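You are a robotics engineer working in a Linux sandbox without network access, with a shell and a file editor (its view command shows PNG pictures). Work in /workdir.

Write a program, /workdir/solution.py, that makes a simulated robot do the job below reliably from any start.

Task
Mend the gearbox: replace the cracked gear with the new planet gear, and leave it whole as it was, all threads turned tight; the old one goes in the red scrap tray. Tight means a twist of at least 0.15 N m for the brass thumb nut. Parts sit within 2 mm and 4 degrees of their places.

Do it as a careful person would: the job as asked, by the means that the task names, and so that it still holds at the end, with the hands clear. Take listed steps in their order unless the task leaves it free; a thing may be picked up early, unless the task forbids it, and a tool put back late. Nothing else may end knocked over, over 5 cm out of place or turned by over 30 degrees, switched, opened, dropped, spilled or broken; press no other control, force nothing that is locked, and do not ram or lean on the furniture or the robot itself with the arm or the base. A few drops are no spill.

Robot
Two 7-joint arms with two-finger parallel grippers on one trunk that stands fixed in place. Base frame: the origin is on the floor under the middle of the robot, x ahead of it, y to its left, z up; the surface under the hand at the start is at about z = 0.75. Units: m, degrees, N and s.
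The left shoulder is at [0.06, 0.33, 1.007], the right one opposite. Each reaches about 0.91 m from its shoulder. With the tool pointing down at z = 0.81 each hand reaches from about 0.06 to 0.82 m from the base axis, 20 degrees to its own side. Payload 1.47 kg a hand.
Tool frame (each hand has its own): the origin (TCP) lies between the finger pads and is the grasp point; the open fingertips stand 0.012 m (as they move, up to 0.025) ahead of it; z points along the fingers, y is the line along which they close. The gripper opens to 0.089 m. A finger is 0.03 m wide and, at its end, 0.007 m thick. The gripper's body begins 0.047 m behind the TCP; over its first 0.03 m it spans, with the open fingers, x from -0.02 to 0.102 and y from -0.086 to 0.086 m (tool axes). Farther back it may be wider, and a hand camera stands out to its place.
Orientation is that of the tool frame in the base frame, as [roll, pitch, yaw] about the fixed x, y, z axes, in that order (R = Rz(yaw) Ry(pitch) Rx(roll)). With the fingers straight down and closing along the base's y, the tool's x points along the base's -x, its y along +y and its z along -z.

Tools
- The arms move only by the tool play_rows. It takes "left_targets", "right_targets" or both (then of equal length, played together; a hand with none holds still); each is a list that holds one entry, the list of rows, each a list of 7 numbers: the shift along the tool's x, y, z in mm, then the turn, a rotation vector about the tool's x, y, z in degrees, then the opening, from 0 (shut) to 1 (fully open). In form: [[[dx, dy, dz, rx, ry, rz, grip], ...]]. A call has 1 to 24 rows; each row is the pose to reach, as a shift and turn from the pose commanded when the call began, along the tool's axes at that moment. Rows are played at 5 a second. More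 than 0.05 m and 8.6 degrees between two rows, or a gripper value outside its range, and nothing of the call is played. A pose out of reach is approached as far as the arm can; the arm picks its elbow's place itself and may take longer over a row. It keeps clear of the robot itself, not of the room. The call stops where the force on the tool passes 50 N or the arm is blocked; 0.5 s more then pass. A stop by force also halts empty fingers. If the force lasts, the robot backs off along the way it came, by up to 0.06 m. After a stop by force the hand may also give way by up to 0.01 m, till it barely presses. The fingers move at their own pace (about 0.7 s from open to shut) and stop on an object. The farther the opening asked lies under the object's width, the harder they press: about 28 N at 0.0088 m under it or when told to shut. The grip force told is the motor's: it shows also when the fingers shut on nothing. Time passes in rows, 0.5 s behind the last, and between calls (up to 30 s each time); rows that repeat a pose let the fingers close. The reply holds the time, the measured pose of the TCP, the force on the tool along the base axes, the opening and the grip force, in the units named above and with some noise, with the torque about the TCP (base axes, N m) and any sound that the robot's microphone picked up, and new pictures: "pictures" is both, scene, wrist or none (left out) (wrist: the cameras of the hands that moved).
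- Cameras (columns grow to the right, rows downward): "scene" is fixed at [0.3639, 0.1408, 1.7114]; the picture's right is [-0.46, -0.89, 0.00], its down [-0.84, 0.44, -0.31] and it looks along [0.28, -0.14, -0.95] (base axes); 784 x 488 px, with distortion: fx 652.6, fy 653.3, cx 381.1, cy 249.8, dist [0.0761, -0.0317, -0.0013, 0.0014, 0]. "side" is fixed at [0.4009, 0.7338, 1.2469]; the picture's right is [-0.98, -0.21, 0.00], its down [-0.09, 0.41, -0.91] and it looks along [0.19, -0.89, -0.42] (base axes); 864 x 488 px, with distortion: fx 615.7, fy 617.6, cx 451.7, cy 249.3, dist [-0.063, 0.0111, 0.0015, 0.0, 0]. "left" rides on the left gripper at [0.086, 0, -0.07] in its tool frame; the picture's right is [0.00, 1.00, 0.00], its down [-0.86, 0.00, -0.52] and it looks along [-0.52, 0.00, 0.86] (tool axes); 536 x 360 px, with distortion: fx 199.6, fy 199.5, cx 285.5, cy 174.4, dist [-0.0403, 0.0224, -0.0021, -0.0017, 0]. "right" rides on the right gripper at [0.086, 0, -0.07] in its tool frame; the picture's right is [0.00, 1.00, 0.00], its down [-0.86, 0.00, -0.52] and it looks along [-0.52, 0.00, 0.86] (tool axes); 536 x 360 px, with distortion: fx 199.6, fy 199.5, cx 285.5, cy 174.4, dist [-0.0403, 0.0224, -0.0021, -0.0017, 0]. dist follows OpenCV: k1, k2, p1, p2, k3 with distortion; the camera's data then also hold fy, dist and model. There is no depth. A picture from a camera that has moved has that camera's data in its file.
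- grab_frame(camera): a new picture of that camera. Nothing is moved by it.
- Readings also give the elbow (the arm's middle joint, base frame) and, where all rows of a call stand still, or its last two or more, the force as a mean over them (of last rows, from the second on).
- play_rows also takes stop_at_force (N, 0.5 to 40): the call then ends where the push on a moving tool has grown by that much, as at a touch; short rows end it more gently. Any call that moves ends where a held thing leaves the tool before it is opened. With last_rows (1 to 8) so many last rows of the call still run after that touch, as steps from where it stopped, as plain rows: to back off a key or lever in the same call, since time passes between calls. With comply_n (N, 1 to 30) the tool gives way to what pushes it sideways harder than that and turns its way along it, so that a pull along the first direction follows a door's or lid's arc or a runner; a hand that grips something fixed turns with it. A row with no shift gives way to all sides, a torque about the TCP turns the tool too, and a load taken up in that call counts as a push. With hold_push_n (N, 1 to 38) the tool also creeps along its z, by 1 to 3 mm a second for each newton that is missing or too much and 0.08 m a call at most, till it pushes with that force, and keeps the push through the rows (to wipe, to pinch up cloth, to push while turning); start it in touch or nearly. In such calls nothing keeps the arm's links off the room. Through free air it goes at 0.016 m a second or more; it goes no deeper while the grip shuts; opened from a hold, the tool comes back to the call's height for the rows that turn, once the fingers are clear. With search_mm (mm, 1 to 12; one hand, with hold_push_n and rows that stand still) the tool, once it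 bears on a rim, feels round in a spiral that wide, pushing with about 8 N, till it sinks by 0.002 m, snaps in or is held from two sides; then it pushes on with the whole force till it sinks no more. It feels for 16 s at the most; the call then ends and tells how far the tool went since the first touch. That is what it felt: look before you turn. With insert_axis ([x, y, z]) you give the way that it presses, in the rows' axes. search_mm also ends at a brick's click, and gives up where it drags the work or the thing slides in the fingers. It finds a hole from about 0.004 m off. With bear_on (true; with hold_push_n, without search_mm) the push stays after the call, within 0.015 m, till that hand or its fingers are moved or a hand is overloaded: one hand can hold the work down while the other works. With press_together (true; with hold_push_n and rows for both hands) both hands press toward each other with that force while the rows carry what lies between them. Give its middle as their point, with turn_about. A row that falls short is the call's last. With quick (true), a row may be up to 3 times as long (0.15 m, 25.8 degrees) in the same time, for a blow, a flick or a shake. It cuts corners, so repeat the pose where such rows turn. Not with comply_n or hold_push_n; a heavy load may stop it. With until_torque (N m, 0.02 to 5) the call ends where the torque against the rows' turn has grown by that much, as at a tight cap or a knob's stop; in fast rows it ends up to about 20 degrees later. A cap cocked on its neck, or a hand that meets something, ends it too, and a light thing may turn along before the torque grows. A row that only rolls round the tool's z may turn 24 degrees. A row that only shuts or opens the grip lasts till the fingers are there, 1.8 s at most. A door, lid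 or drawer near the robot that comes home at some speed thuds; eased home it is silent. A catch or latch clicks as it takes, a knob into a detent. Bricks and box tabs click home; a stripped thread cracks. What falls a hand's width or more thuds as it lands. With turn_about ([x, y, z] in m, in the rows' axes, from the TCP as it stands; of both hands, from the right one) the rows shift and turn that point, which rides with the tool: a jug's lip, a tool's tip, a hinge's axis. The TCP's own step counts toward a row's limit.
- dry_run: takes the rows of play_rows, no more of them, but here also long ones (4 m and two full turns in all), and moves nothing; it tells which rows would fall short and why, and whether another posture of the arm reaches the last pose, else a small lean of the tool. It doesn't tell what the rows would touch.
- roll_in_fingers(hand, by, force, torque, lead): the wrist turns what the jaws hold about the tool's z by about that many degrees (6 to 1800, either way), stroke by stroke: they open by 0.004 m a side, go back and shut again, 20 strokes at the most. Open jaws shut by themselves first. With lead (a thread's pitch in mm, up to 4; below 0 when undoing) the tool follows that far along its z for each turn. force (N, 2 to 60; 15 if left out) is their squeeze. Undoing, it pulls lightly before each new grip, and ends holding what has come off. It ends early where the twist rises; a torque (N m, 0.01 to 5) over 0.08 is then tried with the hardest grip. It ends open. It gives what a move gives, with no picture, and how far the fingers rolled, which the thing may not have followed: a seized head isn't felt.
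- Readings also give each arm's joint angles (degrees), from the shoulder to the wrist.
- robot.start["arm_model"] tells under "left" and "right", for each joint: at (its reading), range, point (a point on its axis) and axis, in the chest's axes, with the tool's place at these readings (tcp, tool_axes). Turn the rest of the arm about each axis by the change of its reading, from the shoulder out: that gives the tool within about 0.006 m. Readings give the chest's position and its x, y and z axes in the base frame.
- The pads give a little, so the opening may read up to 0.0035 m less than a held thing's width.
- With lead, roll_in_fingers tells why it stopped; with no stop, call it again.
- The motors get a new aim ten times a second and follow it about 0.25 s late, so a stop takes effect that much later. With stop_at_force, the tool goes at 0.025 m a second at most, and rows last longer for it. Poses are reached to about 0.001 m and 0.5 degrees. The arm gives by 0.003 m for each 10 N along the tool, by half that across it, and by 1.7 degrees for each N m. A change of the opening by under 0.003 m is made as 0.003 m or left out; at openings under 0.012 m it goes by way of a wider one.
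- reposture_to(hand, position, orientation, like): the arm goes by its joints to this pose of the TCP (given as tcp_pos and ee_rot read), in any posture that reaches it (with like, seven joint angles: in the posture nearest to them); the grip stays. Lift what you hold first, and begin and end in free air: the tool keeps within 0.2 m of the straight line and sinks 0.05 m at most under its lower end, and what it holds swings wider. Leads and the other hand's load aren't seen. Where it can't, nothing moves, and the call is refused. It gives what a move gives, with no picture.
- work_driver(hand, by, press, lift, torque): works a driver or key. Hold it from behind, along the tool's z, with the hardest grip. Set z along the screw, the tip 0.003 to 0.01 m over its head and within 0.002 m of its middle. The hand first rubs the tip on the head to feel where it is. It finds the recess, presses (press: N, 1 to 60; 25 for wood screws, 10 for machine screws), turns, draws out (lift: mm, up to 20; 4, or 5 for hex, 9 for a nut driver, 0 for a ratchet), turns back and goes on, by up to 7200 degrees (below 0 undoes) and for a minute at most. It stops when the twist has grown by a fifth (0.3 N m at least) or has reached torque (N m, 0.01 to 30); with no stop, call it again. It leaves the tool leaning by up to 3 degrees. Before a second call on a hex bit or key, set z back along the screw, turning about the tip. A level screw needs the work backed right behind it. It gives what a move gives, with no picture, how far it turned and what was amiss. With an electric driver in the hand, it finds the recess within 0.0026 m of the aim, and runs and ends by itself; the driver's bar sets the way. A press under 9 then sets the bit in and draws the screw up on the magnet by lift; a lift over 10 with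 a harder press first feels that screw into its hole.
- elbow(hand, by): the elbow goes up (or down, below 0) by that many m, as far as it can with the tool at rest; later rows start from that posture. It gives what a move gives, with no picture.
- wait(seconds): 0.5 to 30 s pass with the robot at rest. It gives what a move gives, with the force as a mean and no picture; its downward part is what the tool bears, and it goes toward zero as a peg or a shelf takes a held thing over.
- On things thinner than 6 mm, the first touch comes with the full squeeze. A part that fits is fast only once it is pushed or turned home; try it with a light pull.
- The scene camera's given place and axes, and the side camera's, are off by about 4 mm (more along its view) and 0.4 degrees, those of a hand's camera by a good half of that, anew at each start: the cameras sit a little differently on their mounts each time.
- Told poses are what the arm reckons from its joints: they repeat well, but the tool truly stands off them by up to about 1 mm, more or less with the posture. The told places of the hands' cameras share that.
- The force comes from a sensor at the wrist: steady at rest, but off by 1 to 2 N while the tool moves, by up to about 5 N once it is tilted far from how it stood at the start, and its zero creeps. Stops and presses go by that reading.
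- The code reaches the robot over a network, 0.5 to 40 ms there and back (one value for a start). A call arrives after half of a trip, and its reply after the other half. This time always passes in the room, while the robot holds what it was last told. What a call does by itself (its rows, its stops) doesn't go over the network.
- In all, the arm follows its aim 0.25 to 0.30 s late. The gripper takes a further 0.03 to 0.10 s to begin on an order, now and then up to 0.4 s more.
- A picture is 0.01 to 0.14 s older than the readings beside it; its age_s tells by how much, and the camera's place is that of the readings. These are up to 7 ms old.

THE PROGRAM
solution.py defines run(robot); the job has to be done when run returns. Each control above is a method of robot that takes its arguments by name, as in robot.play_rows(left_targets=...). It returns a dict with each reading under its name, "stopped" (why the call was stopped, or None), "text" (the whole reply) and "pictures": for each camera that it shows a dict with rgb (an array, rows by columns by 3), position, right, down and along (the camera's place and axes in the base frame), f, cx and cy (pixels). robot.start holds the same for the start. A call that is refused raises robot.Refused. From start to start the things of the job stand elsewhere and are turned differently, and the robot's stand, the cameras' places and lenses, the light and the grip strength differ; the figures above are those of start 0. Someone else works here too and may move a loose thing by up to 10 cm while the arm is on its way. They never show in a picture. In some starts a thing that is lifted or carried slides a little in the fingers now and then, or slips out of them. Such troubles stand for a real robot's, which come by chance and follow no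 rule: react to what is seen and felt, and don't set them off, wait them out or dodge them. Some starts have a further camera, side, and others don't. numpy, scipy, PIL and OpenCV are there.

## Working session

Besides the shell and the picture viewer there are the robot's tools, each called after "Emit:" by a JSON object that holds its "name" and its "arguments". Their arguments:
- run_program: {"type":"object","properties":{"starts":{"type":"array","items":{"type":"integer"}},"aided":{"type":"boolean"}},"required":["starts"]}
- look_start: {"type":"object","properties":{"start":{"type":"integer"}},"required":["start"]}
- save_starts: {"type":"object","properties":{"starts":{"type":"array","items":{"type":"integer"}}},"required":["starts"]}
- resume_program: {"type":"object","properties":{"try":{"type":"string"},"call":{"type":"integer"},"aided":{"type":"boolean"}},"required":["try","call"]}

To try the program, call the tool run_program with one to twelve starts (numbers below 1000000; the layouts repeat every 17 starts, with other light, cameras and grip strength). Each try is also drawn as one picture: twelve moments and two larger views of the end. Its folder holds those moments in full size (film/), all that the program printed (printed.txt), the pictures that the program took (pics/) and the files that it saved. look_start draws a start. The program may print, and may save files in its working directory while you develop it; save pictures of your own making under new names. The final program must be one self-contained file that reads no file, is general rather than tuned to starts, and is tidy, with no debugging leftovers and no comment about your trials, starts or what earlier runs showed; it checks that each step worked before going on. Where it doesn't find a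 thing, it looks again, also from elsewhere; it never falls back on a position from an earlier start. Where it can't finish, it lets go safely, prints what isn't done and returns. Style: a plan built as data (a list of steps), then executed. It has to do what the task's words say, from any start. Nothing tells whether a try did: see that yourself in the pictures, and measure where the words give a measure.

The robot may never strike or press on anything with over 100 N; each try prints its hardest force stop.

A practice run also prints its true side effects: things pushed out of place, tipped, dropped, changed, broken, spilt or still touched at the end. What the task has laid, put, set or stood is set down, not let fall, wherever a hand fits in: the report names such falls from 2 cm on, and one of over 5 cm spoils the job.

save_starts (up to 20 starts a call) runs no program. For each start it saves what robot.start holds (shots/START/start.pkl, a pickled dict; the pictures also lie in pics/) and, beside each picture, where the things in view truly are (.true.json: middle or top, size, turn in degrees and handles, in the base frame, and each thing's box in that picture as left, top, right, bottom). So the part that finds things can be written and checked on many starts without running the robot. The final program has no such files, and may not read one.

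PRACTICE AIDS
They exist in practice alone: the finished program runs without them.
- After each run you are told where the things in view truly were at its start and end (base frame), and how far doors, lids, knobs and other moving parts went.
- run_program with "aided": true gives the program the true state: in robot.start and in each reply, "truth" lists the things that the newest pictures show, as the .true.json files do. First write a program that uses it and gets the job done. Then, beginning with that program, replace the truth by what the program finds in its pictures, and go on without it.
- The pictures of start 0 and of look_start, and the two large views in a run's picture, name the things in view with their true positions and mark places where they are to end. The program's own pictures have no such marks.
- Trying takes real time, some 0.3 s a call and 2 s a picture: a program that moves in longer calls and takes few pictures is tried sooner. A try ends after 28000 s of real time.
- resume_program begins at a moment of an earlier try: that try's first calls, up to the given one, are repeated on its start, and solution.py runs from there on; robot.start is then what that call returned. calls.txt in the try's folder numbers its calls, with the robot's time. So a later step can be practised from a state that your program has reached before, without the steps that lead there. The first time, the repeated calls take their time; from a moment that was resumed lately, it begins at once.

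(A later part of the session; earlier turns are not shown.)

```bash
cd /workdir && cat src/30_parts.py
```

```text
# ---------------------------------------------------------------- the parts

Drum = namedtuple("Drum", "radius low high inner off heading", defaults=(0.0, 0.0, 0.0))


@lru_cache(maxsize=None)
def surface(drums, step):
    """Points about `step` apart on upright cylinders or tubes, each `off` the origin at its heading."""
    def ticks(first, last):
        return np.linspace(first, last, int((last - first) / step) + 2)

    points = []
    for radius, low, high, inner, off, bearing in drums:
        profile = {(r, z) for z in (low, high) for r in ticks(inner, radius)}
        profile |= {(r, z) for r in (inner, radius) for z in ticks(low, high) if r}
        points += [r * spokes(int(2 * np.pi * r / step) + 1) + UP * z + off * unit(bearing) for r, z in sorted(profile)]
    return np.vstack(points)


class Part:
    """A loose part: `place` is the middle of its underside, `turn` the heading of a tooth, spoke or long side.

    `hints` gives places where a wide picture may show it; `measure` gives place and turn from a close one.
    """
    radius = height = width = opening = bore = 0.0
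    drums = ()          # its shape, with the bulk of it first
    ledge = 0.0         # height of what lies under the fingertips beside the grip
    clearance = 0.002   # how far the fingertips stay above that
    grip_circle = 0.0   # how far from its middle it is gripped
    slack = 0.12        # more opening for the hand whose camera's mount has not been measured

    def __init__(self, name, paint):
        self.name, self.paint, self.place, self.turn = name, paint, None, 0.0
        self.tilt = Rotation.identity()
        self.seat = None        # where it belongs in the gearbox
        self.fitted = False
        self.fallen = False     # it fell from some height and has not been set down since
        self.astray = False     # it may lie anywhere and anyhow
        self.covered = False    # astray, and not to be had while the cover is on
        self.pinched = []       # since it went astray: yaw and lean of each pinch, and how upright it then lay
        self.swing = 35.0       # the roll of the wrist with which it is best picked up

    @property
    def axis(self):
        return self.tilt.apply(UP)

    def tipped(self, yaw):
        """By how much its top is tipped toward a heading."""
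        return float(np.degrees(np.arctan2(self.axis @ unit(yaw), self.axis[2])))

    def lay(self, place, rotation):
        """Note a pose that may be any way up."""
        self.place, self.tilt = place, Rotation.align_vectors([rotation.apply(UP)], [UP])[0]
        self.turn = heading((self.tilt.inv() * rotation).apply(unit(0)))

    def stand(self, place, fitted=False):
        self.place, self.tilt, self.fitted = place, Rotation.identity(), fitted
        self.astray, self.covered, self.pinched = False, False, []

    def tried(self, yaw, lean):
        """How many pinches with that lean have left it lying as it does; those with that yaw count twice."""
        return sum(1 + (abs(wrap(yaw - old_yaw)) < 18) for old_yaw, old_lean, upright in self.pinched
                   if abs(lean - old_lean) < 12 and abs(upright - self.axis[2]) < 0.3)

    def posed(self, points):
        return self.place + (self.tilt * Rotation.from_euler("z", self.turn, degrees=True)).apply(points)

    def points(self, step=0.004):
        return self.posed(surface(self.drums, step))

    def confirm(self, views):
        """Put right what the outline of a fallen part leaves in doubt."""

    def put_lean(self, upright, leans):
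        """The lean, out of a range, at which to let go of the part, given the lean at which it would be upright."""
        return np.clip(upright, *leans)

    def handles(self):
        """The pieces by which it can be gripped after a fall."""
        return self.drums

    def grips(self):
        """Each way to take the part: the hand's yaw, the point under the fingertips, and how much worse it is."""
        return [(yaw, self.place, 0) for yaw in range(0, 360, 10)]

    def measure_held(self, view, place, turn):
        """Place and turn of the part in the hand, given where it is thought to be; None if it does not show there."""
        return self.measure(view, place, 0.007)

    def hints(self, view, centre, half):
        plan = view.plan(centre + UP * 0.7 * self.height, half, 0.002)
        colour = self.colour(plan.rgb) * plan.seen
        score = plan.band(colour, 0.3 * self.radius, 0.8 * self.radius) - plan.band(
            colour, self.radius + 0.008, self.radius + 0.014)
        return [at(point, centre[2]) for point in plan.peaks(score, 0.3, 1.8 * self.radius)]


class Nut(Part):
    radius, height, width, opening, bore = NUT_RADIUS, NUT_HEIGHT, 2 * NUT_RADIUS, 0.40, NUT_HOLE
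    drums = (Drum(NUT_RADIUS, COLLAR_HEIGHT, NUT_HEIGHT), Drum(COLLAR_RADIUS, 0, COLLAR_HEIGHT))
    clearance = 0.0035

    @staticmethod
    def colour(rgb):
        """Brass, or the glare of its polished face."""
        return np.maximum(painted(rgb, BRASS), glaring(rgb))

    def measure(self, view, guess, reach):
        hole = find_hole(view, guess + UP * self.height, NUT_HOLE, reach, self.colour, rim=3.0)
        return None if hole is None else (hole - UP * self.height, 0.0)

    def confirm(self, views):
        """A nut that lies flat has much the same outline either way up; but on its head, its far edge seems nearer its hole."""
        middle, radii, edges = self.posed(UP * self.height / 2), np.linspace(0.0045, 0.0135, 19), []
        for view in views if abs(self.axis[2]) > 0.94 else []:
            hole = find_hole(view, middle + UP * self.height / 2, NUT_HOLE, 0.004, self.colour, rim=3.0)
            if hole is not None:
                away = spokes(72) @ unit(heading(hole - view.place)) > 0.96
                rgb = view.around(hole, radii)[0][away].mean(0)
                edges.append(radii[1 + np.argmax(np.linalg.norm(rgb[2:] - rgb[:-2], axis=1))])
        if edges and (np.median(edges) > 0.01) != (self.axis[2] > 0):
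            self.lay(2 * middle - self.place, self.tilt * Rotation.from_euler("x", np.pi))


class Gear(Part):
    radius, height, width, opening, bore = GEAR_RADIUS, GEAR_HEIGHT, 2 * HUB_RADIUS, 0.33, BORE_RADIUS
    ledge = TEETH_HEIGHT
    drums = (Drum(GEAR_RADIUS, 0, TEETH_HEIGHT), Drum(HUB_RADIUS, TEETH_HEIGHT, GEAR_HEIGHT))
    PITCH, PROPPED = 360 / GEAR_TEETH, 134

    def __init__(self, name, paint):
        super().__init__(name, paint)
        self.mesh = 0.0         # angle from the hand's yaw to a tooth that the gearbox wants
        self.set_back = 0.003   # the hub is held off the fingers' middle, so that they clear the ring gear

    def colour(self, rgb):
        if self.paint != PALE:
            return painted(rgb, ORANGE)
        low, high = rgb.min(-1), rgb.max(-1)
        return (low > 0.65 * high) * (low / np.percentile(low, 40).clip(15) - 1).clip(0, 1) ** 0.5

    def face(self, rgb):
        if self.paint == PALE:
            return 1.0 * (rgb.min(-1) > 0.6 * rgb.max(-1))
        return np.maximum(painted(rgb, WARM), glaring(rgb))

    def teeth(self, view, place):
        """Heading of a tooth, from the gear's outline; in a slanting view, from the side that faces the camera."""
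        edges = [view.around(place + UP * z, np.linspace(0.0178, 0.0192, 4), 8 * GEAR_TEETH)[0] for z in (0, TEETH_HEIGHT)]
        tooth = np.min([((rgb[..., 0] - rgb[..., 1]) / (rgb[..., 0] + 25)).clip(0).mean(1) for rgb in edges], 0)
        slanting = apart(view.place, place) > 0.4 * (view.place[2] - place[2])
        off = abs(wrap(np.arange(len(tooth)) * 360 / len(tooth) - heading(view.place - place)))
        return ripple(tooth, GEAR_TEETH, (1 - off / 40).clip(0) if slanting else 1.0)[0]

    def measure(self, view, guess, reach):
        bore = find_hole(view, guess + UP * self.height, BORE_RADIUS, reach, self.face, rim=1.9)
        return None if bore is None else (bore - UP * self.height, self.teeth(view, bore - UP * self.height))

    def put_lean(self, upright, leans):
        """On its edge it would topple; if it cannot be righted at once, it is left propped on its hub."""
        left = upright - np.clip(upright, *leans)
        return np.clip(upright - np.sign(left) * self.PROPPED * (abs(left) > 60), *leans)

    def on_pin(self):
        """Whether it lies so close to its stud that the stud must pass through its bore."""
        disc = self.posed(UP * TEETH_HEIGHT / 2)
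        return self.seat is not None and apart(disc, self.seat) < 0.006 and disc[2] < self.seat[2] + STUD_TOP - PLATE_TOP

    def grips(self):
        yaws = self.turn - self.mesh + self.PITCH * np.arange(GEAR_TEETH)
        return [(yaw, self.place - more * self.set_back * unit(yaw), 2 * (more - 1)) for yaw in yaws for more in (1, 2.5)]


class Cover(Part):
    radius, height, width, opening, bore = RING_RADIUS, COVER_HEIGHT, BOSS_WIDTH, 0.30, BORE_RADIUS
    bosses = tuple(Drum(BOSS_WIDTH / 2, 0, COVER_HEIGHT, 0, STUD_CIRCLE, bearing) for bearing in (0, 120, 240))
    drums = (Drum(RING_RADIUS, 0, COVER_HEIGHT, COVER_INNER), *bosses,
             *[Drum(SPOKE_WIDTH / 2, 0, COVER_HEIGHT, 0, off, bearing) for off in (0.004, 0.011, 0.018, 0.042) for bearing in (0, 120, 240)])
    grip_circle, slack = 0.026, 0.0

    @staticmethod
    def colour(rgb):
        return painted(rgb, BLUE)

    def hints(self, view, centre, half, step=0.002):
        plan = view.plan(centre + UP * self.height, half + 0.075, step)
        blue = self.colour(plan.rgb) * plan.seen
        score = plan.band(blue, COVER_INNER, self.radius) - plan.band(blue, 0.064, 0.072) - 0.4 * plan.band(blue, 0.016, 0.04)
        score *= np.linalg.norm(plan.points - at(centre, plan.points[0, 0, 2]), axis=-1) < 1.42 * half
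        return [at(point, centre[2]) for point in plan.peaks(score, 0.3, 0.1)]

    def measure(self, view, guess, reach):
        for place in self.hints(view, guess, reach, 0.001)[:1]:
            top = place + UP * self.height
            blue = self.colour(view.around(top, np.linspace(0.016, 0.042, 8))[0]).mean(1)
            turn = self.turn + wrap(ripple(blue, 3)[0] - self.turn, 120)
            return self.by_holes(view, place, turn) or (place, turn)
        return None

    def measure_held(self, view, place, turn):
        """From the two holes away from the fingers; how far apart they seem tells how much the cover sags."""
        wanted = sorted(studs_of(place + UP * self.height, turn), key=lambda point: apart(point, view.place))[:2]
        holes = [find_hole(view, point, COVER_HOLE, 0.005, self.colour, rim=2.6) for point in wanted]
        if any(hole is None for hole in holes):
            return None
        one, other = view.place + (holes - view.place) * apart(*wanted) / apart(*holes)
        twist, sag = wrap(heading(one - other) - heading(wanted[0] - wanted[1])), wanted[0][2] - one[2]
        ahead = unit(heading(place - np.mean(wanted, 0)) + twist)
        tipped = -np.degrees(sag / (self.grip_circle + STUD_CIRCLE / 2))
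        middle = (one + other) / 2 + STUD_CIRCLE / 2 * (ahead - UP * np.radians(tipped))
        down = -UP - ahead * np.radians(tipped)
        return (middle + self.height * down, turn + twist, tipped) if abs(tipped) < 10 else None

    def lay(self, place, rotation):
        """It looks the same with either face up, and after each third of a turn."""
        if rotation.apply(UP)[2] < 0:
            place, rotation = place + rotation.apply(UP * self.height), rotation * Rotation.from_euler("x", np.pi)
        before = self.turn
        super().lay(place, rotation)
        self.turn = before + wrap(self.turn - before, 120)

    def by_holes(self, view, place, turn):
        """Place and turn from the holes for the studs, or None if fewer than two of them show."""
        wanted = np.array(studs_of(place + UP * self.height, turn))
        holes = [find_hole(view, point, COVER_HOLE, 0.005, self.colour, rim=2.6) for point in wanted]
        pairs = [(k, hole) for k, hole in enumerate(holes) if hole is not None]
        if len(pairs) < 2:
            return None
        fit = least_squares(lambda q: np.concatenate([(studs_of(at(q, 0), q[2])[k] - hole)[:2] * 1000 for k, hole in pairs]),
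                            [*place[:2], turn], x_scale=[0.001, 0.001, 1])
        return (at(fit.x, place[2]), float(fit.x[2])) if abs(fit.fun).max() < 0.8 else None

    def grips(self):
        return [(yaw, self.place + self.grip_circle * unit(yaw), 0) for yaw in self.turn + np.array([0, 120, 240])]

    def handles(self):
        rim = (RING_RADIUS - COVER_INNER) / 2
        return [*self.bosses, *[Drum(rim, 0, COVER_HEIGHT, 0, RING_RADIUS - rim, bearing) for bearing in range(0, 360, 30)]]


class Tray(Part):
    radius, height = np.hypot(*TRAY_SIZE) / 2, TRAY_HEIGHT

    def patches(self, view, centre, half, paint):
        """The patches of that paint, largest first: area, middle, heading of the long side, and lengths of the sides."""
        plan = view.plan(centre + UP * self.height, half, 0.002)
        red = morph(((painted(plan.rgb, paint) > 0.5) & plan.seen).astype(np.uint8), cv2.MORPH_OPEN, 1, cv2.MORPH_RECT)
        outlines = cv2.findContours(red, cv2.RETR_EXTERNAL, cv2.CHAIN_APPROX_SIMPLE)[0]
        for outline in sorted(outlines, key=cv2.contourArea, reverse=True):
            middle, sides, angle = cv2.minAreaRect(outline)
            yield (cv2.contourArea(outline) * plan.step ** 2, at(plan.points[0, 0, :2] + np.array(middle) * plan.step, centre[2]),
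                   angle + 90 * (sides[1] > sides[0]), (np.sort(sides)[::-1] + 1) * plan.step)

    def hints(self, view, centre, half):
        return [middle for area, middle, _, _ in self.patches(view, centre, half, RED) if area > 0.2 * np.prod(TRAY_SIZE)]

    def measure(self, view, guess, reach):
        """Glare may bleach the tray, so pink will do where red gives no patch of its size."""
        for paint in (RED, PINK):
            for _, middle, turn, sides in self.patches(view, guess, reach + 0.09, paint):
                if abs(sides - TRAY_SIZE).max() < 0.012:
                    return middle, turn
        return None

    def inside(self, points):
        x, y = (abs((points - self.place) @ unit(self.turn + a)) for a in (0, 90))
        return (x < TRAY_SIZE[0] / 2 - 0.004) & (y < TRAY_SIZE[1] / 2 - 0.004) & (points[..., 2] < self.place[2] + self.height)

    def holds(self, view, part):
        """Whether the tray's floor shows a patch that is not red, as large as that part."""
        plan = view.plan(self.place + UP * 0.01, self.radius, 0.001)
        inside = self.inside(plan.points) & plan.seen
        pale = (plan.rgb.min(-1) > 0.6 * plan.rgb.max(-1)) & (plan.rgb.min(-1) > 1.5 * np.median(plan.rgb.min(-1)[inside]))
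        return (pale & inside).sum() * plan.step ** 2 > 0.3 * np.pi * part.radius ** 2

    def points(self, step=0.004):
        long, short = np.diag([*TRAY_SIZE, 0])[:2] / 2
        rim = [side * a + f * b for a, b in ((long, short), (short, long)) for side in (-1, 1)
               for f in np.linspace(-1, 1, int(TRAY_SIZE[0] / step) + 2)]
        return self.posed(np.vstack([rim + UP * z for z in np.linspace(0, self.height, int(self.height / step) + 2)]))
```

```bash
cd /workdir && cat src/40_arm.py
```

```text
# ---------------------------------------------------------------- one arm

class Halt(Exception):
    """The job cannot go on."""


class Trapped(Halt):
    """A fallen part cannot be got at while the cover is on."""


    """A step went wrong in a way that another attempt may mend."""


@lru_cache(maxsize=4096)
def pointing_down(yaw, lean=0.0):
    """Tool axes with the fingers down and the camera behind them, looking along `yaw`; `lean` tips them ahead."""
    return Rotation.from_euler("xyz", [180, lean, 180 + yaw], degrees=True)


def eye_over(tip, yaw):
    """Where the hand's camera is when the fingers point straight down."""
    return tip - 0.086 * unit(yaw) + UP * 0.095


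def hand_gaps(points, tip, yaw, lean, opening):
    """How far each point is from the hand, which is taken as a few boxes that reach upward without end."""
    x, y, z = pointing_down(yaw, lean).inv().apply(points - tip).T
    jaw = opening * Arm.STROKE / 2
    boxes = [(-0.015, 0.015, jaw + 0.008, 0.0), (-0.015, 0.015, jaw + 0.018, 0.017), (-0.018, 0.018, jaw + 0.035, 0.04),
             (-0.02, 0.02, jaw + 0.05, 0.058), (-0.065, 0.07, 0.045, 0.1), (0.068, 0.105, 0.018, 0.072)]
    return np.min([np.linalg.norm([np.maximum(back - x, x - front).clip(0), (abs(y) - side).clip(0), (z + low).clip(0)], axis=0)
                   for back, front, side, low in boxes], axis=0)


class Arm:
    """Moves are given for the point between the fingertips, with the hand's yaw and lean."""
    STROKE, TIP = 0.0888, 0.025
    LINKS, WRIST_OFFSET, WRIST_HEIGHT = 0.649, 0.076, 0.272

    def __init__(self, robot, name, readings):
        self.robot, self.name, self.readings = robot, name, readings
        self.side = 1 if name == "left" else -1
        self.shoulder = np.array([0.06, 0.33 * self.side, 1.007])
        self.rest = self.shoulder + [0.32, -0.04 * self.side, 0.11]
        self.mount = np.zeros(6)
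        self.opening, self.parked, self.cramped = 1.0, False, False
        self.leans, self.most_swing = (0, 15), 180      # how far the hand may lean and roll; more swings the elbow out
        self.held, self.span = None, 0.0                # the part in the hand, and the fingers' width on it
        self.offset, self.shape = np.zeros(3), None     # its place and its surface, from the fingertips
        self.lag, self.upright = 0.0, 0.0               # its turn from the yaw, and the lean at which it is upright
        self.aim = (self.read("tcp_pos"), self.axes)    # the commanded pose, from which rows are counted

    # what it reads

    def read(self, what):
        return np.array(self.readings[f"{self.name}_{what}"], float)

    @property
    def axes(self):
        return Rotation.from_euler("xyz", self.read("ee_rot"), degrees=True)

    @property
    def tip(self):
        return self.read("tcp_pos") + self.axes.apply([0, 0, self.TIP])

    @property
    def lean(self):
        return float(self.read("ee_rot")[1])

    @property
    def yaw(self):
        """The hand's yaw, counted on through the wrist's whole range."""
        rough = self.yaw_at(self.tip, self.read("joint angles")[6] + 180)
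        return float(rough + wrap(self.read("ee_rot")[2] - 180 - rough))

    @property
    def width(self):
        return float(self.read("gripper_width"))

    @property
    def lowest(self):
        """Height of the fingers' lowest edge; they draw back a little as they open or shut."""
        drawn_back = np.interp(self.width, [0, 0.013, 0.023, 0.036, 0.053, 0.089], [0.7, 0, 0, 0.6, 2.8, 12.8]) / 1000
        return self.tip[2] + drawn_back - 0.015 * abs(np.sin(np.radians(self.lean)))

    # where it can go

    def yaw_at(self, point, swing):
        """The yaw at which the wrist is rolled `swing` degrees into its range of a little under one turn."""
        return heading(point - self.shoulder) + self.side * swing

    def swing(self, point, yaw):
        return (self.side * (yaw - heading(point - self.shoulder))) % 360

    def spans(self, point, yaw, lean, spare):
        """Whether the arm is long enough for a pose, with so much to spare."""
        along = pointing_down(yaw, lean).apply([0, 0, 1])
        wrist = point - self.WRIST_HEIGHT * along - self.shoulder
        return np.hypot(wrist @ along, np.linalg.norm(np.cross(wrist, along)) - self.WRIST_OFFSET) < self.LINKS - spare

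    def keeps_off(self, point):
        """Whether a point is well away from where the other hand stands by."""
        return apart(point, self.rest * [1, -1, 1]) > 0.13

    def reaches(self, point, yaw, lean=0.0):
        margin = 12 + max(-1.2 * (lean + 10), 0.5 * (lean - 15), 0)
        wrist = point - self.WRIST_HEIGHT * pointing_down(yaw, lean).apply(UP)
        return (self.spans(point, yaw, lean, 0.004) and margin <= self.swing(point, yaw) <= self.most_swing - margin
                and wrist[0] > 0.26 and self.keeps_off(wrist) and self.keeps_off(point))

    def within_reach(self, point, yaw, lean=0.0, spare=0.004):
        """The point itself, or the nearest one toward the shoulder for which the arm is long enough."""
        nearer = (point - d * unit(heading(point - self.shoulder)) for d in np.arange(0, 0.5, 0.002))
        return next((p for p in nearer if self.spans(p, yaw, lean, spare)), point)

    # moving

    def play(self, rows, **options):
        """Play rows, and return the reply. Raises Again if the part in the hand is lost on the way."""
        reply = self.robot.play_rows(**{f"{self.name}_targets": [[[*map(float, row), self.opening] for row in rows]]}, **options)
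        self.readings.update(reply)
        self.parked = False
        place, axes = self.aim
        self.aim = (place + axes.apply(np.array(rows[-1][:3]) / 1000), axes * Rotation.from_rotvec(rows[-1][3:], degrees=True))
        short = "out of reach" in reply["text"]
        self.cramped |= short or abs(self.lean) > 17 or abs(self.read("joint angles")[0]) > 58
        if short or reply["stopped"] or "hold_push_n" in options or np.linalg.norm(self.read("tcp_pos") - self.aim[0]) > 0.005:
            self.follow(1.0)
        elif np.linalg.norm(self.read("force")) < 1.5:
            self.follow(0.15)
        if self.held and self.width < min(0.006, self.span / 2):
            part, self.held = self.held, None
            if not part.fitted:
                part.place, part.astray = self.grasp()[0], True
                part.fallen = part.place[2] > BENCH_Z + 0.025
            raise Again(f"{part.name} slipped out of the fingers")
        return reply

    def follow(self, share):
        """Draw the reckoning of the commanded pose toward the measured one."""
        place, axes = self.aim
        self.aim = (place + share * (self.read("tcp_pos") - place), axes * (axes.inv() * self.axes) ** share)

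    def move(self, point, yaw=None, lean=None, step=0.03, **options):
        """Go straight to a pose, as far as the arm's length allows. Returns why the move was stopped, or None."""
        yaw = self.yaw if yaw is None else self.yaw_at(point, self.swing(point, yaw))
        first = np.array([*self.tip, self.yaw, self.lean])
        last = np.array([*point, yaw, self.lean if lean is None else lean])
        count = int(max(np.linalg.norm((last - first)[:3]) / step, np.linalg.norm((last - first)[3:]) / 7.5)) + 1
        askew = abs(wrap(self.read("ee_rot")[0] - 180)) > 0.9
        poses = np.linspace(first, last, count + 1)[0 if askew else 1:]
        for leg in np.array_split(poses, (len(poses) - 1) // 24 + 1):
            tcp, back, rows = self.aim[0], self.aim[1].inv(), []
            for pose in leg:
                axes, tip = pointing_down(*pose[3:]), self.within_reach(pose[:3], *pose[3:], spare=0.001)
                shift = back.apply(tip - axes.apply([0, 0, self.TIP]) - tcp)
                rows.append([*1000 * shift, *(back * axes).as_rotvec(degrees=True)])
            stopped = self.play(rows, **options)["stopped"]
            if stopped or np.linalg.norm(self.tip - tip) > 0.01 or (axes.inv() * self.axes).magnitude() > np.radians(6):
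                return stopped or "it fell short"
        return None

    def spin(self, by, rise=0.0, step=24.0, **options):
        """Roll about the fingers' axis, anticlockwise as seen from above."""
        count = int(np.ceil(abs(by) / step))
        return self.play([[0, 0, -1000 * rise * f, 0, 0, -by * f] for f in np.arange(1, count + 1) / count], **options)["stopped"]

    def travel(self, point, yaw, lean=0.0):
        """Go through free air to a pose above the work: up first, about level, and with long rolls made near the robot."""
        if self.tip[2] < point[2] - 0.003:
            self.rise(point[2])
        if abs(self.lean) > 17:
            self.move(self.tip, lean=0)
        if abs(lean) > 17:
            self.travel(point, yaw)
        point = self.within_reach(point, yaw, lean)
        while not self.keeps_off(point):
            point = point - 0.002 * unit(heading(point - self.shoulder))
        roll = self.yaw_at(point, self.swing(point, yaw)) - self.yaw
        spare = np.sign(roll) * (abs(roll) - 45) if abs(roll) > 60 and max(abs(lean), abs(self.lean)) < 2 else 0
        late = spare if point[0] < self.tip[0] else 0
        if spare and not late:
            self.spin(spare)
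        stopped = self.move(point, yaw - late, lean)
        if late and not stopped:
            stopped = self.spin(late) or self.move(point, yaw, lean)
        if stopped:
            raise Again(f"the {self.name} hand did not get where it was sent")

    def rise(self, height, **options):
        """Go straight up out of the work, then in toward the shoulder if the arm is too short for more."""
        tip, yaw, lean = self.tip, self.yaw, self.lean
        top = self.within_reach(at(tip, height), yaw, lean)
        if apart(top, tip) > 0 and height > tip[2] + 0.03:
            self.move(tip + UP * 0.025, **options)
        return self.move(top, **options)

    def lower(self, point, yaw, lean=0.0):
        """Come down to a pose, ready to stop at anything in the way."""
        for stage in ([point + UP * 0.02] if apart(point, self.tip) > 0.004 and self.tip[2] > point[2] + 0.03 else []) + [point]:
            if self.move(stage, yaw, lean, step=0.01, stop_at_force=6):
                raise Again(f"something was in the way of the {self.name} hand")

    def touch(self, point, yaw, lean=0.0, force=2.5):
        """Feel down toward a pose; tells whether something was met."""
        return bool(self.move(point, yaw, lean, step=0.001, stop_at_force=force))

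    def grip(self, opening):
        self.opening = opening
        self.play([np.zeros(6)])

    def look(self):
        """A picture from the hand's camera, once the arm is at rest."""
        reply = self.play([np.zeros(6)] * 2, pictures="wrist")
        return View(reply["pictures"][self.name], self.mount)

    def glance(self):
        """A picture without waiting, good for what the hand holds."""
        return View(self.robot.grab_frame(camera=self.name)["pictures"][self.name], self.mount)

    def reposture(self, point, yaw):
        """Go by the joints to a pose in free air, with the elbow in toward the trunk and away from what stands beside the robot."""
        with suppress(self.robot.Refused):
            self.readings.update(self.robot.reposture_to(
                hand=self.name, position=(point + UP * self.TIP).tolist(), orientation=[180.0, 0.0, float(wrap(180 + yaw))],
                like=[-15.0, -20.0, 30.0, 115.0, 10.0, 80.0, -160.0]))
        self.follow(1.0)
        self.cramped = False

    def tuck_elbow(self):
        self.reposture(self.tip, self.yaw)

    def park(self):
        """Stand by, high up in front of the shoulder."""
        if self.parked:
            return
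        if abs(self.lean) > 17 and not self.held and self.tip[2] > BENCH_Z + NUT_TOP + 0.01:
            self.move(self.tip, lean=0)
        if self.tip[2] < BENCH_Z + 0.2:
            self.rise(BENCH_Z + 0.22)
        barred = abs(self.lean) > 2 and self.move(self.tip, lean=0)
        if not barred and self.swing(self.tip, self.yaw) > 90:
            self.spin(self.yaw_at(self.tip, 45) - self.yaw)
        if barred or self.move(self.rest, self.yaw_at(self.rest, 35), 0):
            self.reposture(self.rest, self.yaw_at(self.rest, 35))
        self.parked = True

    # the part in the hand

    def seize(self, part, least=None, most=None):
        """Shut the fingers on a part, and check by their width that it is between them."""
        opening = self.opening
        self.grip(0.0)
        if not (least or part.width - 0.004) < self.width < (most or part.width + 0.002):
            self.grip(max(opening, part.opening))
            part.fitted, part.astray = False, part.astray or part.fitted
            raise Again(f"the fingers did not get hold of {part.name}")
        self.held, self.span, self.shape = part, self.width, self.axes.inv().apply(part.points() - self.tip)
        self.note_grasp(part.place, part.turn, part.tipped(self.yaw))

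    def note_grasp(self, place, turn, tipped=0.0):
        self.offset, self.lag, self.upright = self.axes.inv().apply(place - self.tip), turn - self.yaw, self.lean + tipped

    def grasp(self):
        """Place and turn of the part in the hand."""
        return self.tip + self.axes.apply(self.offset), self.yaw + self.lag

    def tip_for(self, place, yaw, lean=0.0):
        """Where the fingertips are when the part in the hand is at `place`."""
        return place - pointing_down(yaw, lean).apply(self.offset)

    def tip_over(self, spot, yaw, lean):
        """Where the fingertips are when they, or the part in the hand, come down on a spot."""
        shape = pointing_down(yaw, lean).apply(self.shape)
        return spot - at(shape.mean(0), min(shape[:, 2].min(), -0.015 * abs(np.sin(np.radians(lean)))))

    def release(self):
        part, self.held = self.held, None
        (part.place, part.turn), part.fallen = self.grasp(), False
        self.grip(max(part.opening, (self.span + 0.01) / self.STROKE))
```

```bash
cd /workdir && cat src/50_bench.py
```

```text
# ---------------------------------------------------------------- the bench and what stands on it

Grip = namedtuple("Grip", "cost arm tip yaw lean")
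LEANS = (0, 5, 10, 15)


class Workshop:
    """Both arms and all that is known about the gearbox, the loose parts and the room around them."""
    MAP_HALF, MAP_STEP = 0.32, 0.002

    def __init__(self, robot):
        self.robot = robot
        readings = dict(robot.start)
        self.arms = [Arm(robot, name, readings) for name in ("left", "right")]
        self.main = self.arms[0]
        self.centre = None          # on the bench, under the middle of the gearbox
        self.turn = self.ears = 0.0
        self.gap = None             # number of the pin whose gear is cracked
        self.nuts = [Nut(f"the {which} nut", BRASS) for which in ("first", "second", "third")]
        self.cover, self.tray = Cover("the cover", BLUE), Tray("the scrap tray", RED)
        self.new_gear, self.old_gear = Gear("the new gear", ORANGE), Gear("the cracked gear", PALE)
        self.parts = [self.cover, *self.nuts, self.tray, self.new_gear, self.old_gear]
        self.grid = self.bare = self.clutter = None
        self.kept = {}              # bench places set aside for parts

    def stud(self, number, height):
        return studs_of(self.centre + UP * height, self.turn)[number]

    @property
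    def ceiling(self):
        """Height at which the fingertips, and what they hold, pass over everything."""
        return self.centre[2] + NUT_TOP + 0.02

    def use(self, arm):
        for other in self.arms:
            if other is not arm:
                other.park()
        return arm

    def fixed_view(self):
        return View(self.robot.grab_frame(camera="scene")["pictures"]["scene"])

    # room for the hand

    def bodies(self, but, step):
        """The paint and the surface points of the gearbox's pieces, and of all parts but one."""
        pins = [(STUD_CIRCLE, self.turn + 120 * k) for k in range(3)]
        planets = [pin for k, pin in enumerate(pins) if k != self.gap]
        pieces = {
            None: [Drum(MOTOR_RADIUS, 0, PLATE_LOW), Drum(PLATE_RADIUS, PLATE_LOW, PLATE_TOP),
                   *[Drum(r, PLATE_TOP, top, 0, *pin) for pin in pins for r, top in ((PIN_RADIUS, PIN_TOP), (STUD_RADIUS, STUD_TOP))]],
            GREEN: [Drum(RING_RADIUS, PLATE_TOP, RING_TOP, RING_WALL), Drum(RING_WALL, PLATE_TOP, PLATE_TOP + TEETH_HEIGHT, RING_TEETH),
                    *[Drum(EAR_RADIUS, PLATE_TOP, RING_TOP, 0, EAR_CIRCLE, self.ears + side) for side in (0, 180)]],
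            BRASS: [Drum(SUN_RADIUS, PLATE_TOP, PLATE_TOP + TEETH_HEIGHT), Drum(SUN_HUB, PLATE_TOP, RING_TOP)],
            ORANGE: [Drum(d.radius, PLATE_TOP + d.low, PLATE_TOP + d.high, 0, *pin) for pin in planets for d in Gear.drums],
        }
        return ([(paint, self.centre + surface(tuple(drums), step)) for paint, drums in pieces.items()]
                + [(p.paint, p.points(step)) for p in self.parts if p.place is not None and p is not but])

    def obstacles(self, but=None, step=0.004):
        return np.vstack([points for _, points in self.bodies(but, step)])

    def hidden(self, eye, points):
        """Which points the gearbox hides from a camera at `eye`."""
        behind = False
        for height in np.linspace(PLATE_TOP - 0.008, COVER_TOP, 4):
            share = (eye[2] - self.centre[2] - height) / (eye[2] - points[..., 2:])
            behind |= np.linalg.norm((eye + share * (points - eye) - self.centre)[..., :2], axis=-1) < PLATE_RADIUS + 0.004
        return behind

    def pose_cost(self, arm, tip, yaw, lean, opening, obstacles, wanted=0.012):
        """How awkward a pose down among the parts is; infinite if the hand cannot take it."""
        if not (arm.reaches(tip, yaw, lean) and arm.reaches(tip + UP * 0.025, yaw, lean)):
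            return np.inf
        gap = hand_gaps(obstacles, tip, yaw, lean, opening).min()
        if gap <= wanted / 12:
            return np.inf
        near = self.grid[::4, ::4][self.clutter[::4, ::4]]
        near = near[np.linalg.norm((near - tip)[:, :2], axis=1) < 0.14 + abs(lean) / 250]
        heights = (0.03, 0.1, 0.2) if abs(lean) > 17 else (0.1,)
        crowded = sum((hand_gaps(near + UP * z, tip, yaw, lean, opening) < 0.01).sum() for z in heights)
        return 2000 * max(wanted - gap, 0) + 0.5 * crowded

    def opening(self, arm, part):
        return part.opening + part.slack * (arm is not self.main)

    def best_grip(self, arm, part, lean):
        """The cheapest way for this arm to get down to a part with this lean, or None."""
        obstacles, grips = self.obstacles(but=part), []
        for yaw, tip, cost in part.grips():
            cost += lean + self.pose_cost(arm, tip + UP * part.ledge, yaw, lean, self.opening(arm, part), obstacles)
            cost += abs(arm.swing(tip, yaw) - (arm.swing(arm.tip, arm.yaw) if arm.held else part.swing)) / 50
            cost += 4 * self.hidden(eye_over(at(tip + 0.02 * unit(yaw), self.ceiling), yaw), tip - 0.02 * unit(yaw))
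            grips.append(Grip(cost, arm, tip, yaw, lean))
        return min((grip for grip in grips if grip.cost < np.inf), key=lambda grip: grip.cost, default=None)

    def any_grip(self, part):
        """A level grip of the main hand if there is one, else the cheapest of all, or None."""
        others = (self.best_grip(arm, part, lean) for arm in self.arms for lean in LEANS)
        return self.best_grip(self.main, part, 0) or min(
            filter(None, others), key=lambda grip: grip.cost + 10 * (grip.arm is not self.main), default=None)

    def free_spot(self, part, near, suits):
        """A bare place for the part, close to `near`, of which `suits` approves; None if there is none."""
        room = cv2.distanceTransform(self.bare.astype(np.uint8), cv2.DIST_L2, 5) * self.MAP_STEP
        spots = self.grid[::5, ::5][room[::5, ::5] > part.radius + 0.006]
        others = [(p.place, p.radius) for p in self.parts if p is not part and p.place is not None and not p.fitted]
        others += [(place, p.radius) for p, place in self.kept.items() if p is not part] + [(self.centre, PLATE_RADIUS + 0.015)]
        for margin in (0.03, 0.015):
            for spot in sorted(spots, key=lambda s: apart(s, near)):
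                if all(apart(spot, place) > radius + part.radius + margin for place, radius in others) and suits(spot):
                    return spot
        return None

    def easy(self, arm, part, spot):
        """Whether the arm has room to spare for taking the part up from that spot."""
        yaw = arm.yaw_at(spot, 30)
        tip = spot + UP * part.ledge + part.grip_circle * unit(yaw)
        return (arm.reaches(at(tip + 0.02 * unit(yaw), self.ceiling), yaw)
                and self.pose_cost(arm, tip, yaw, 0, part.opening, self.obstacles(but=part)) < 1)

    def put_cost(self, arm, spot, yaw, obstacles):
        """How awkward it is to put the part in the hand down; one that cannot be righted at once needs room for more turns."""
        lean = arm.held.put_lean(arm.upright, arm.leans)
        leans = {lean, *arm.leans} if arm is self.main and lean != arm.upright else {lean}
        opening = max(arm.held.opening, (arm.span + 0.01) / arm.STROKE)
        return sum(self.pose_cost(arm, arm.tip_over(spot, yaw, lean), yaw, lean, opening, obstacles) for lean in leans)

    # looking

    def overviews(self, arm):
        """Pictures of the bench from high up, from one side of the gearbox after another."""
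        for ahead, across in [(0.03, 0.0), (-0.1, -0.11), (-0.22, 0.0), (-0.1, 0.11), (0.03, 0.16), (0.0, -0.2)]:
            under = self.centre + [ahead, across * arm.side, 0.22]
            yaw = arm.yaw_at(under, 30)
            self.use(arm).opening = 1.0
            arm.travel(under + 0.086 * unit(yaw), yaw)
            yield arm.look()

    def map_bench(self, views):
        """Find the bare bench: the wide patches without edges that reach the robot's side of the gearbox."""
        seen = self.bare = False
        for view in views:
            plan = view.plan(self.centre, self.MAP_HALF, self.MAP_STEP)
            clear = plan.seen & view.clear(plan.points) & ~self.hidden(view.place, plan.points)
            light = np.log(cv2.GaussianBlur(plan.rgb, (0, 0), 1.0) + 15)
            smooth = clear & (morph(light, cv2.MORPH_GRADIENT, 1, cv2.MORPH_RECT).max(-1) < 0.11)
            _, labels, stats, _ = cv2.connectedComponentsWithStats(smooth.astype(np.uint8), connectivity=4)
            wide = (stats[:, cv2.CC_STAT_AREA] > 0.008 / self.MAP_STEP ** 2) & (stats[:, cv2.CC_STAT_LEFT] < 0.6 * len(labels))
            self.grid, self.bare, seen = plan.points, self.bare | (smooth & wide[labels]), seen | clear
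        self.clutter = morph((seen & ~self.bare).astype(np.uint8), cv2.MORPH_OPEN, 4, cv2.MORPH_RECT) > 0

    def beyond(self, place, radius):
        """The part of the bench's map outside a circle."""
        return np.linalg.norm((self.grid - place)[..., :2], axis=-1) > radius

    def before_clutter(self, eye, points):
        """Which points a camera at `eye` sees against things that are no part of the job."""
        share = (eye[2] - self.centre[2]) / (eye[2] - points[..., 2:]).clip(0.001)
        cells = ((eye + share * (points - eye) - self.grid[0, 0]) / self.MAP_STEP).clip(0, len(self.grid) - 1).astype(int)
        return self.clutter[cells[..., 1], cells[..., 0]]

    def hints(self, part, view):
        """Places on the bench where a picture may show the part, other than those of the nuts and gears that are known."""
        others = [p for p in (*self.nuts, self.new_gear, self.old_gear) if p is not part and part is not self.tray]
        taken = [p.place for p in others if p.place is not None]
        return [hint for hint in part.hints(view, self.centre, 0.35)
                if np.linalg.norm((self.grid[self.bare] - hint)[:, :2], axis=1).min() < 0.06
                and not self.hidden(view.place, hint + UP * part.height) and all(apart(hint, p) > 0.015 for p in taken)]

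    def look_closely(self, part, guess):
        """Measure a part near a guess, with the hand that would take it. Returns the picture and whether it was there."""
        known, part.place = part.place, at(guess, self.centre[2])
        nearest = min(self.arms, key=lambda arm: apart(arm.shoulder, guess))
        _, arm, tip, yaw, lean = self.any_grip(part) or Grip(0, nearest, part.place, nearest.yaw_at(guess, 30), 0)
        guess, part.place = part.place, known
        self.use(arm).opening = max(part.opening, 0.4)
        for ahead in (0.02, -0.03):
            arm.travel(at(tip + ahead * unit(yaw), self.ceiling), yaw, lean)
            view = arm.look()
            found = part.measure(view, guess, 0.018)
            if found:
                part.place, part.turn = found
                break
        return view, found is not None

    def locate(self, part):
        """Find a loose part afresh: where it was last, else wherever a wider picture hints at it. Returns a close picture."""
        last, tried = part.place, []
        first, found = self.look_closely(part, last)
        if found:
            return first

        def pictures():
            yield first
            yield from islice(self.overviews(self.main), 6 if part is self.tray else 2)

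        for view in pictures():
            for hint in sorted(self.hints(part, view), key=lambda h: apart(h, last)):
                if apart(hint, last) < 0.14 and all(apart(hint, other) > 0.015 for other in tried):
                    tried.append(hint)
                    close, found = self.look_closely(part, hint)
                    if found:
                        return close
        part.astray = part is not self.tray
        raise Again(f"{part.name} is not where it was")

    # handling parts on the bench

    def passing_height(self, arm):
        """Height of the fingertips at which the part in the hand just clears the gearbox."""
        hanging = max(np.linalg.norm(arm.shape[:, ::2], axis=1).max(), 0.015) if arm.held.astray else max(arm.offset[2], 0.004)
        return self.obstacles(but=arm.held)[:, 2].max() + 0.008 + hanging

    def take(self, part, grip):
        """Take a part off the bench: feel for what lies beside the grip, and shut the fingers just above that."""
        _, arm, tip, yaw, lean = grip
        ledge = tip + UP * (part.ledge + 0.015 * np.sin(np.radians(lean)))
        self.use(arm).opening = self.opening(arm, part)
        arm.travel(at(ledge, self.ceiling), yaw, lean)
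        arm.lower(ledge + UP * 0.005, yaw, lean)
        if arm.touch(ledge - UP * 0.006, yaw, lean):
            part.place = at(part.place, arm.lowest - part.ledge)
            ledge = at(ledge, arm.tip[2])
        arm.move(ledge + UP * part.clearance, yaw, lean)
        arm.seize(part)
        overhang = EAR_CIRCLE + EAR_RADIUS + part.radius - apart(part.place, self.centre)
        if overhang > 0:    # it may reach under the gearbox, and must come out before it goes up
            arm.move(arm.tip + UP * 0.018)
            arm.move(arm.tip + (overhang + 0.003) * unit(heading(part.place - self.centre)), step=0.01, stop_at_force=6)

    def set_down(self, arm, spot):
        """Put the part in the hand down, as upright as can be, with a yaw that leaves the hand room and needs little roll."""
        part, lean = arm.held, arm.held.put_lean(arm.upright, arm.leans)
        obstacles, swing = self.obstacles(but=part), arm.swing(arm.tip, arm.yaw)
        costs = {yaw: self.put_cost(arm, spot, yaw, obstacles) for yaw in range(0, 360, 5)}
        yaw = min(costs, key=lambda yaw: costs[yaw] + abs(arm.swing(spot, yaw) - swing) / 30)
        if costs[yaw] == np.inf:
            raise Again(f"the {arm.name} hand has no room to put {part.name} down")
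        tip = arm.tip_over(spot, yaw, lean)
        arm.travel(at(tip, self.passing_height(arm)), yaw, lean)
        if costs[yaw] < 8 and not part.astray:
            arm.move(tip + UP * 0.03, yaw, lean)
        try:
            arm.lower(tip + UP * (0.025 if part.astray else 0.008), yaw, lean)
        except Again:
            self.bare &= self.beyond(spot, 0.02)
            raise
        if not arm.touch(at(tip, spot[2] - 0.006), yaw, lean):
            raise Again(f"{part.name} met nothing to stand on")
        arm.release()
        arm.rise(self.ceiling)

    def put_aside(self, arm, takers=()):
        """Put the part in the hand on a free place nearby, from which the main arm and `takers` can take it."""
        part, obstacles = arm.held, self.obstacles(but=arm.held)

        def suits(spot):
            yaws = (arm.yaw_at(spot, swing) for swing in (30, 180, 135, 225, 90, 270))
            return (all(self.easy(taker, part, spot) for taker in (self.main, *takers))
                    and any(self.put_cost(arm, spot, yaw, obstacles) < 3 for yaw in yaws))

        way_out = self.centre + 0.08 * unit(heading(arm.tip - self.centre)) + [-0.05, 0, 0]
        spot = self.free_spot(part, self.kept.get(part, way_out), suits)
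        if spot is None:
            raise Halt(f"there is no room to put {part.name} down")
        self.set_down(arm, spot)

    def fetch(self, part):
        """Get a loose part into the main hand, held level; what lies too far off is first brought nearer."""
        if part.astray:
            raise (Trapped if part.covered else Halt)(f"no hand can get at {part.name}")
        for _ in range(3):
            self.locate(part)
            grip = self.any_grip(part)
            if grip is None:
                part.astray = True
                break
            self.take(part, grip)
            if grip.arm is self.main and grip.lean == 0:
                return
            self.put_aside(grip.arm)
        raise Again(f"{part.name} is hard to get at")
```

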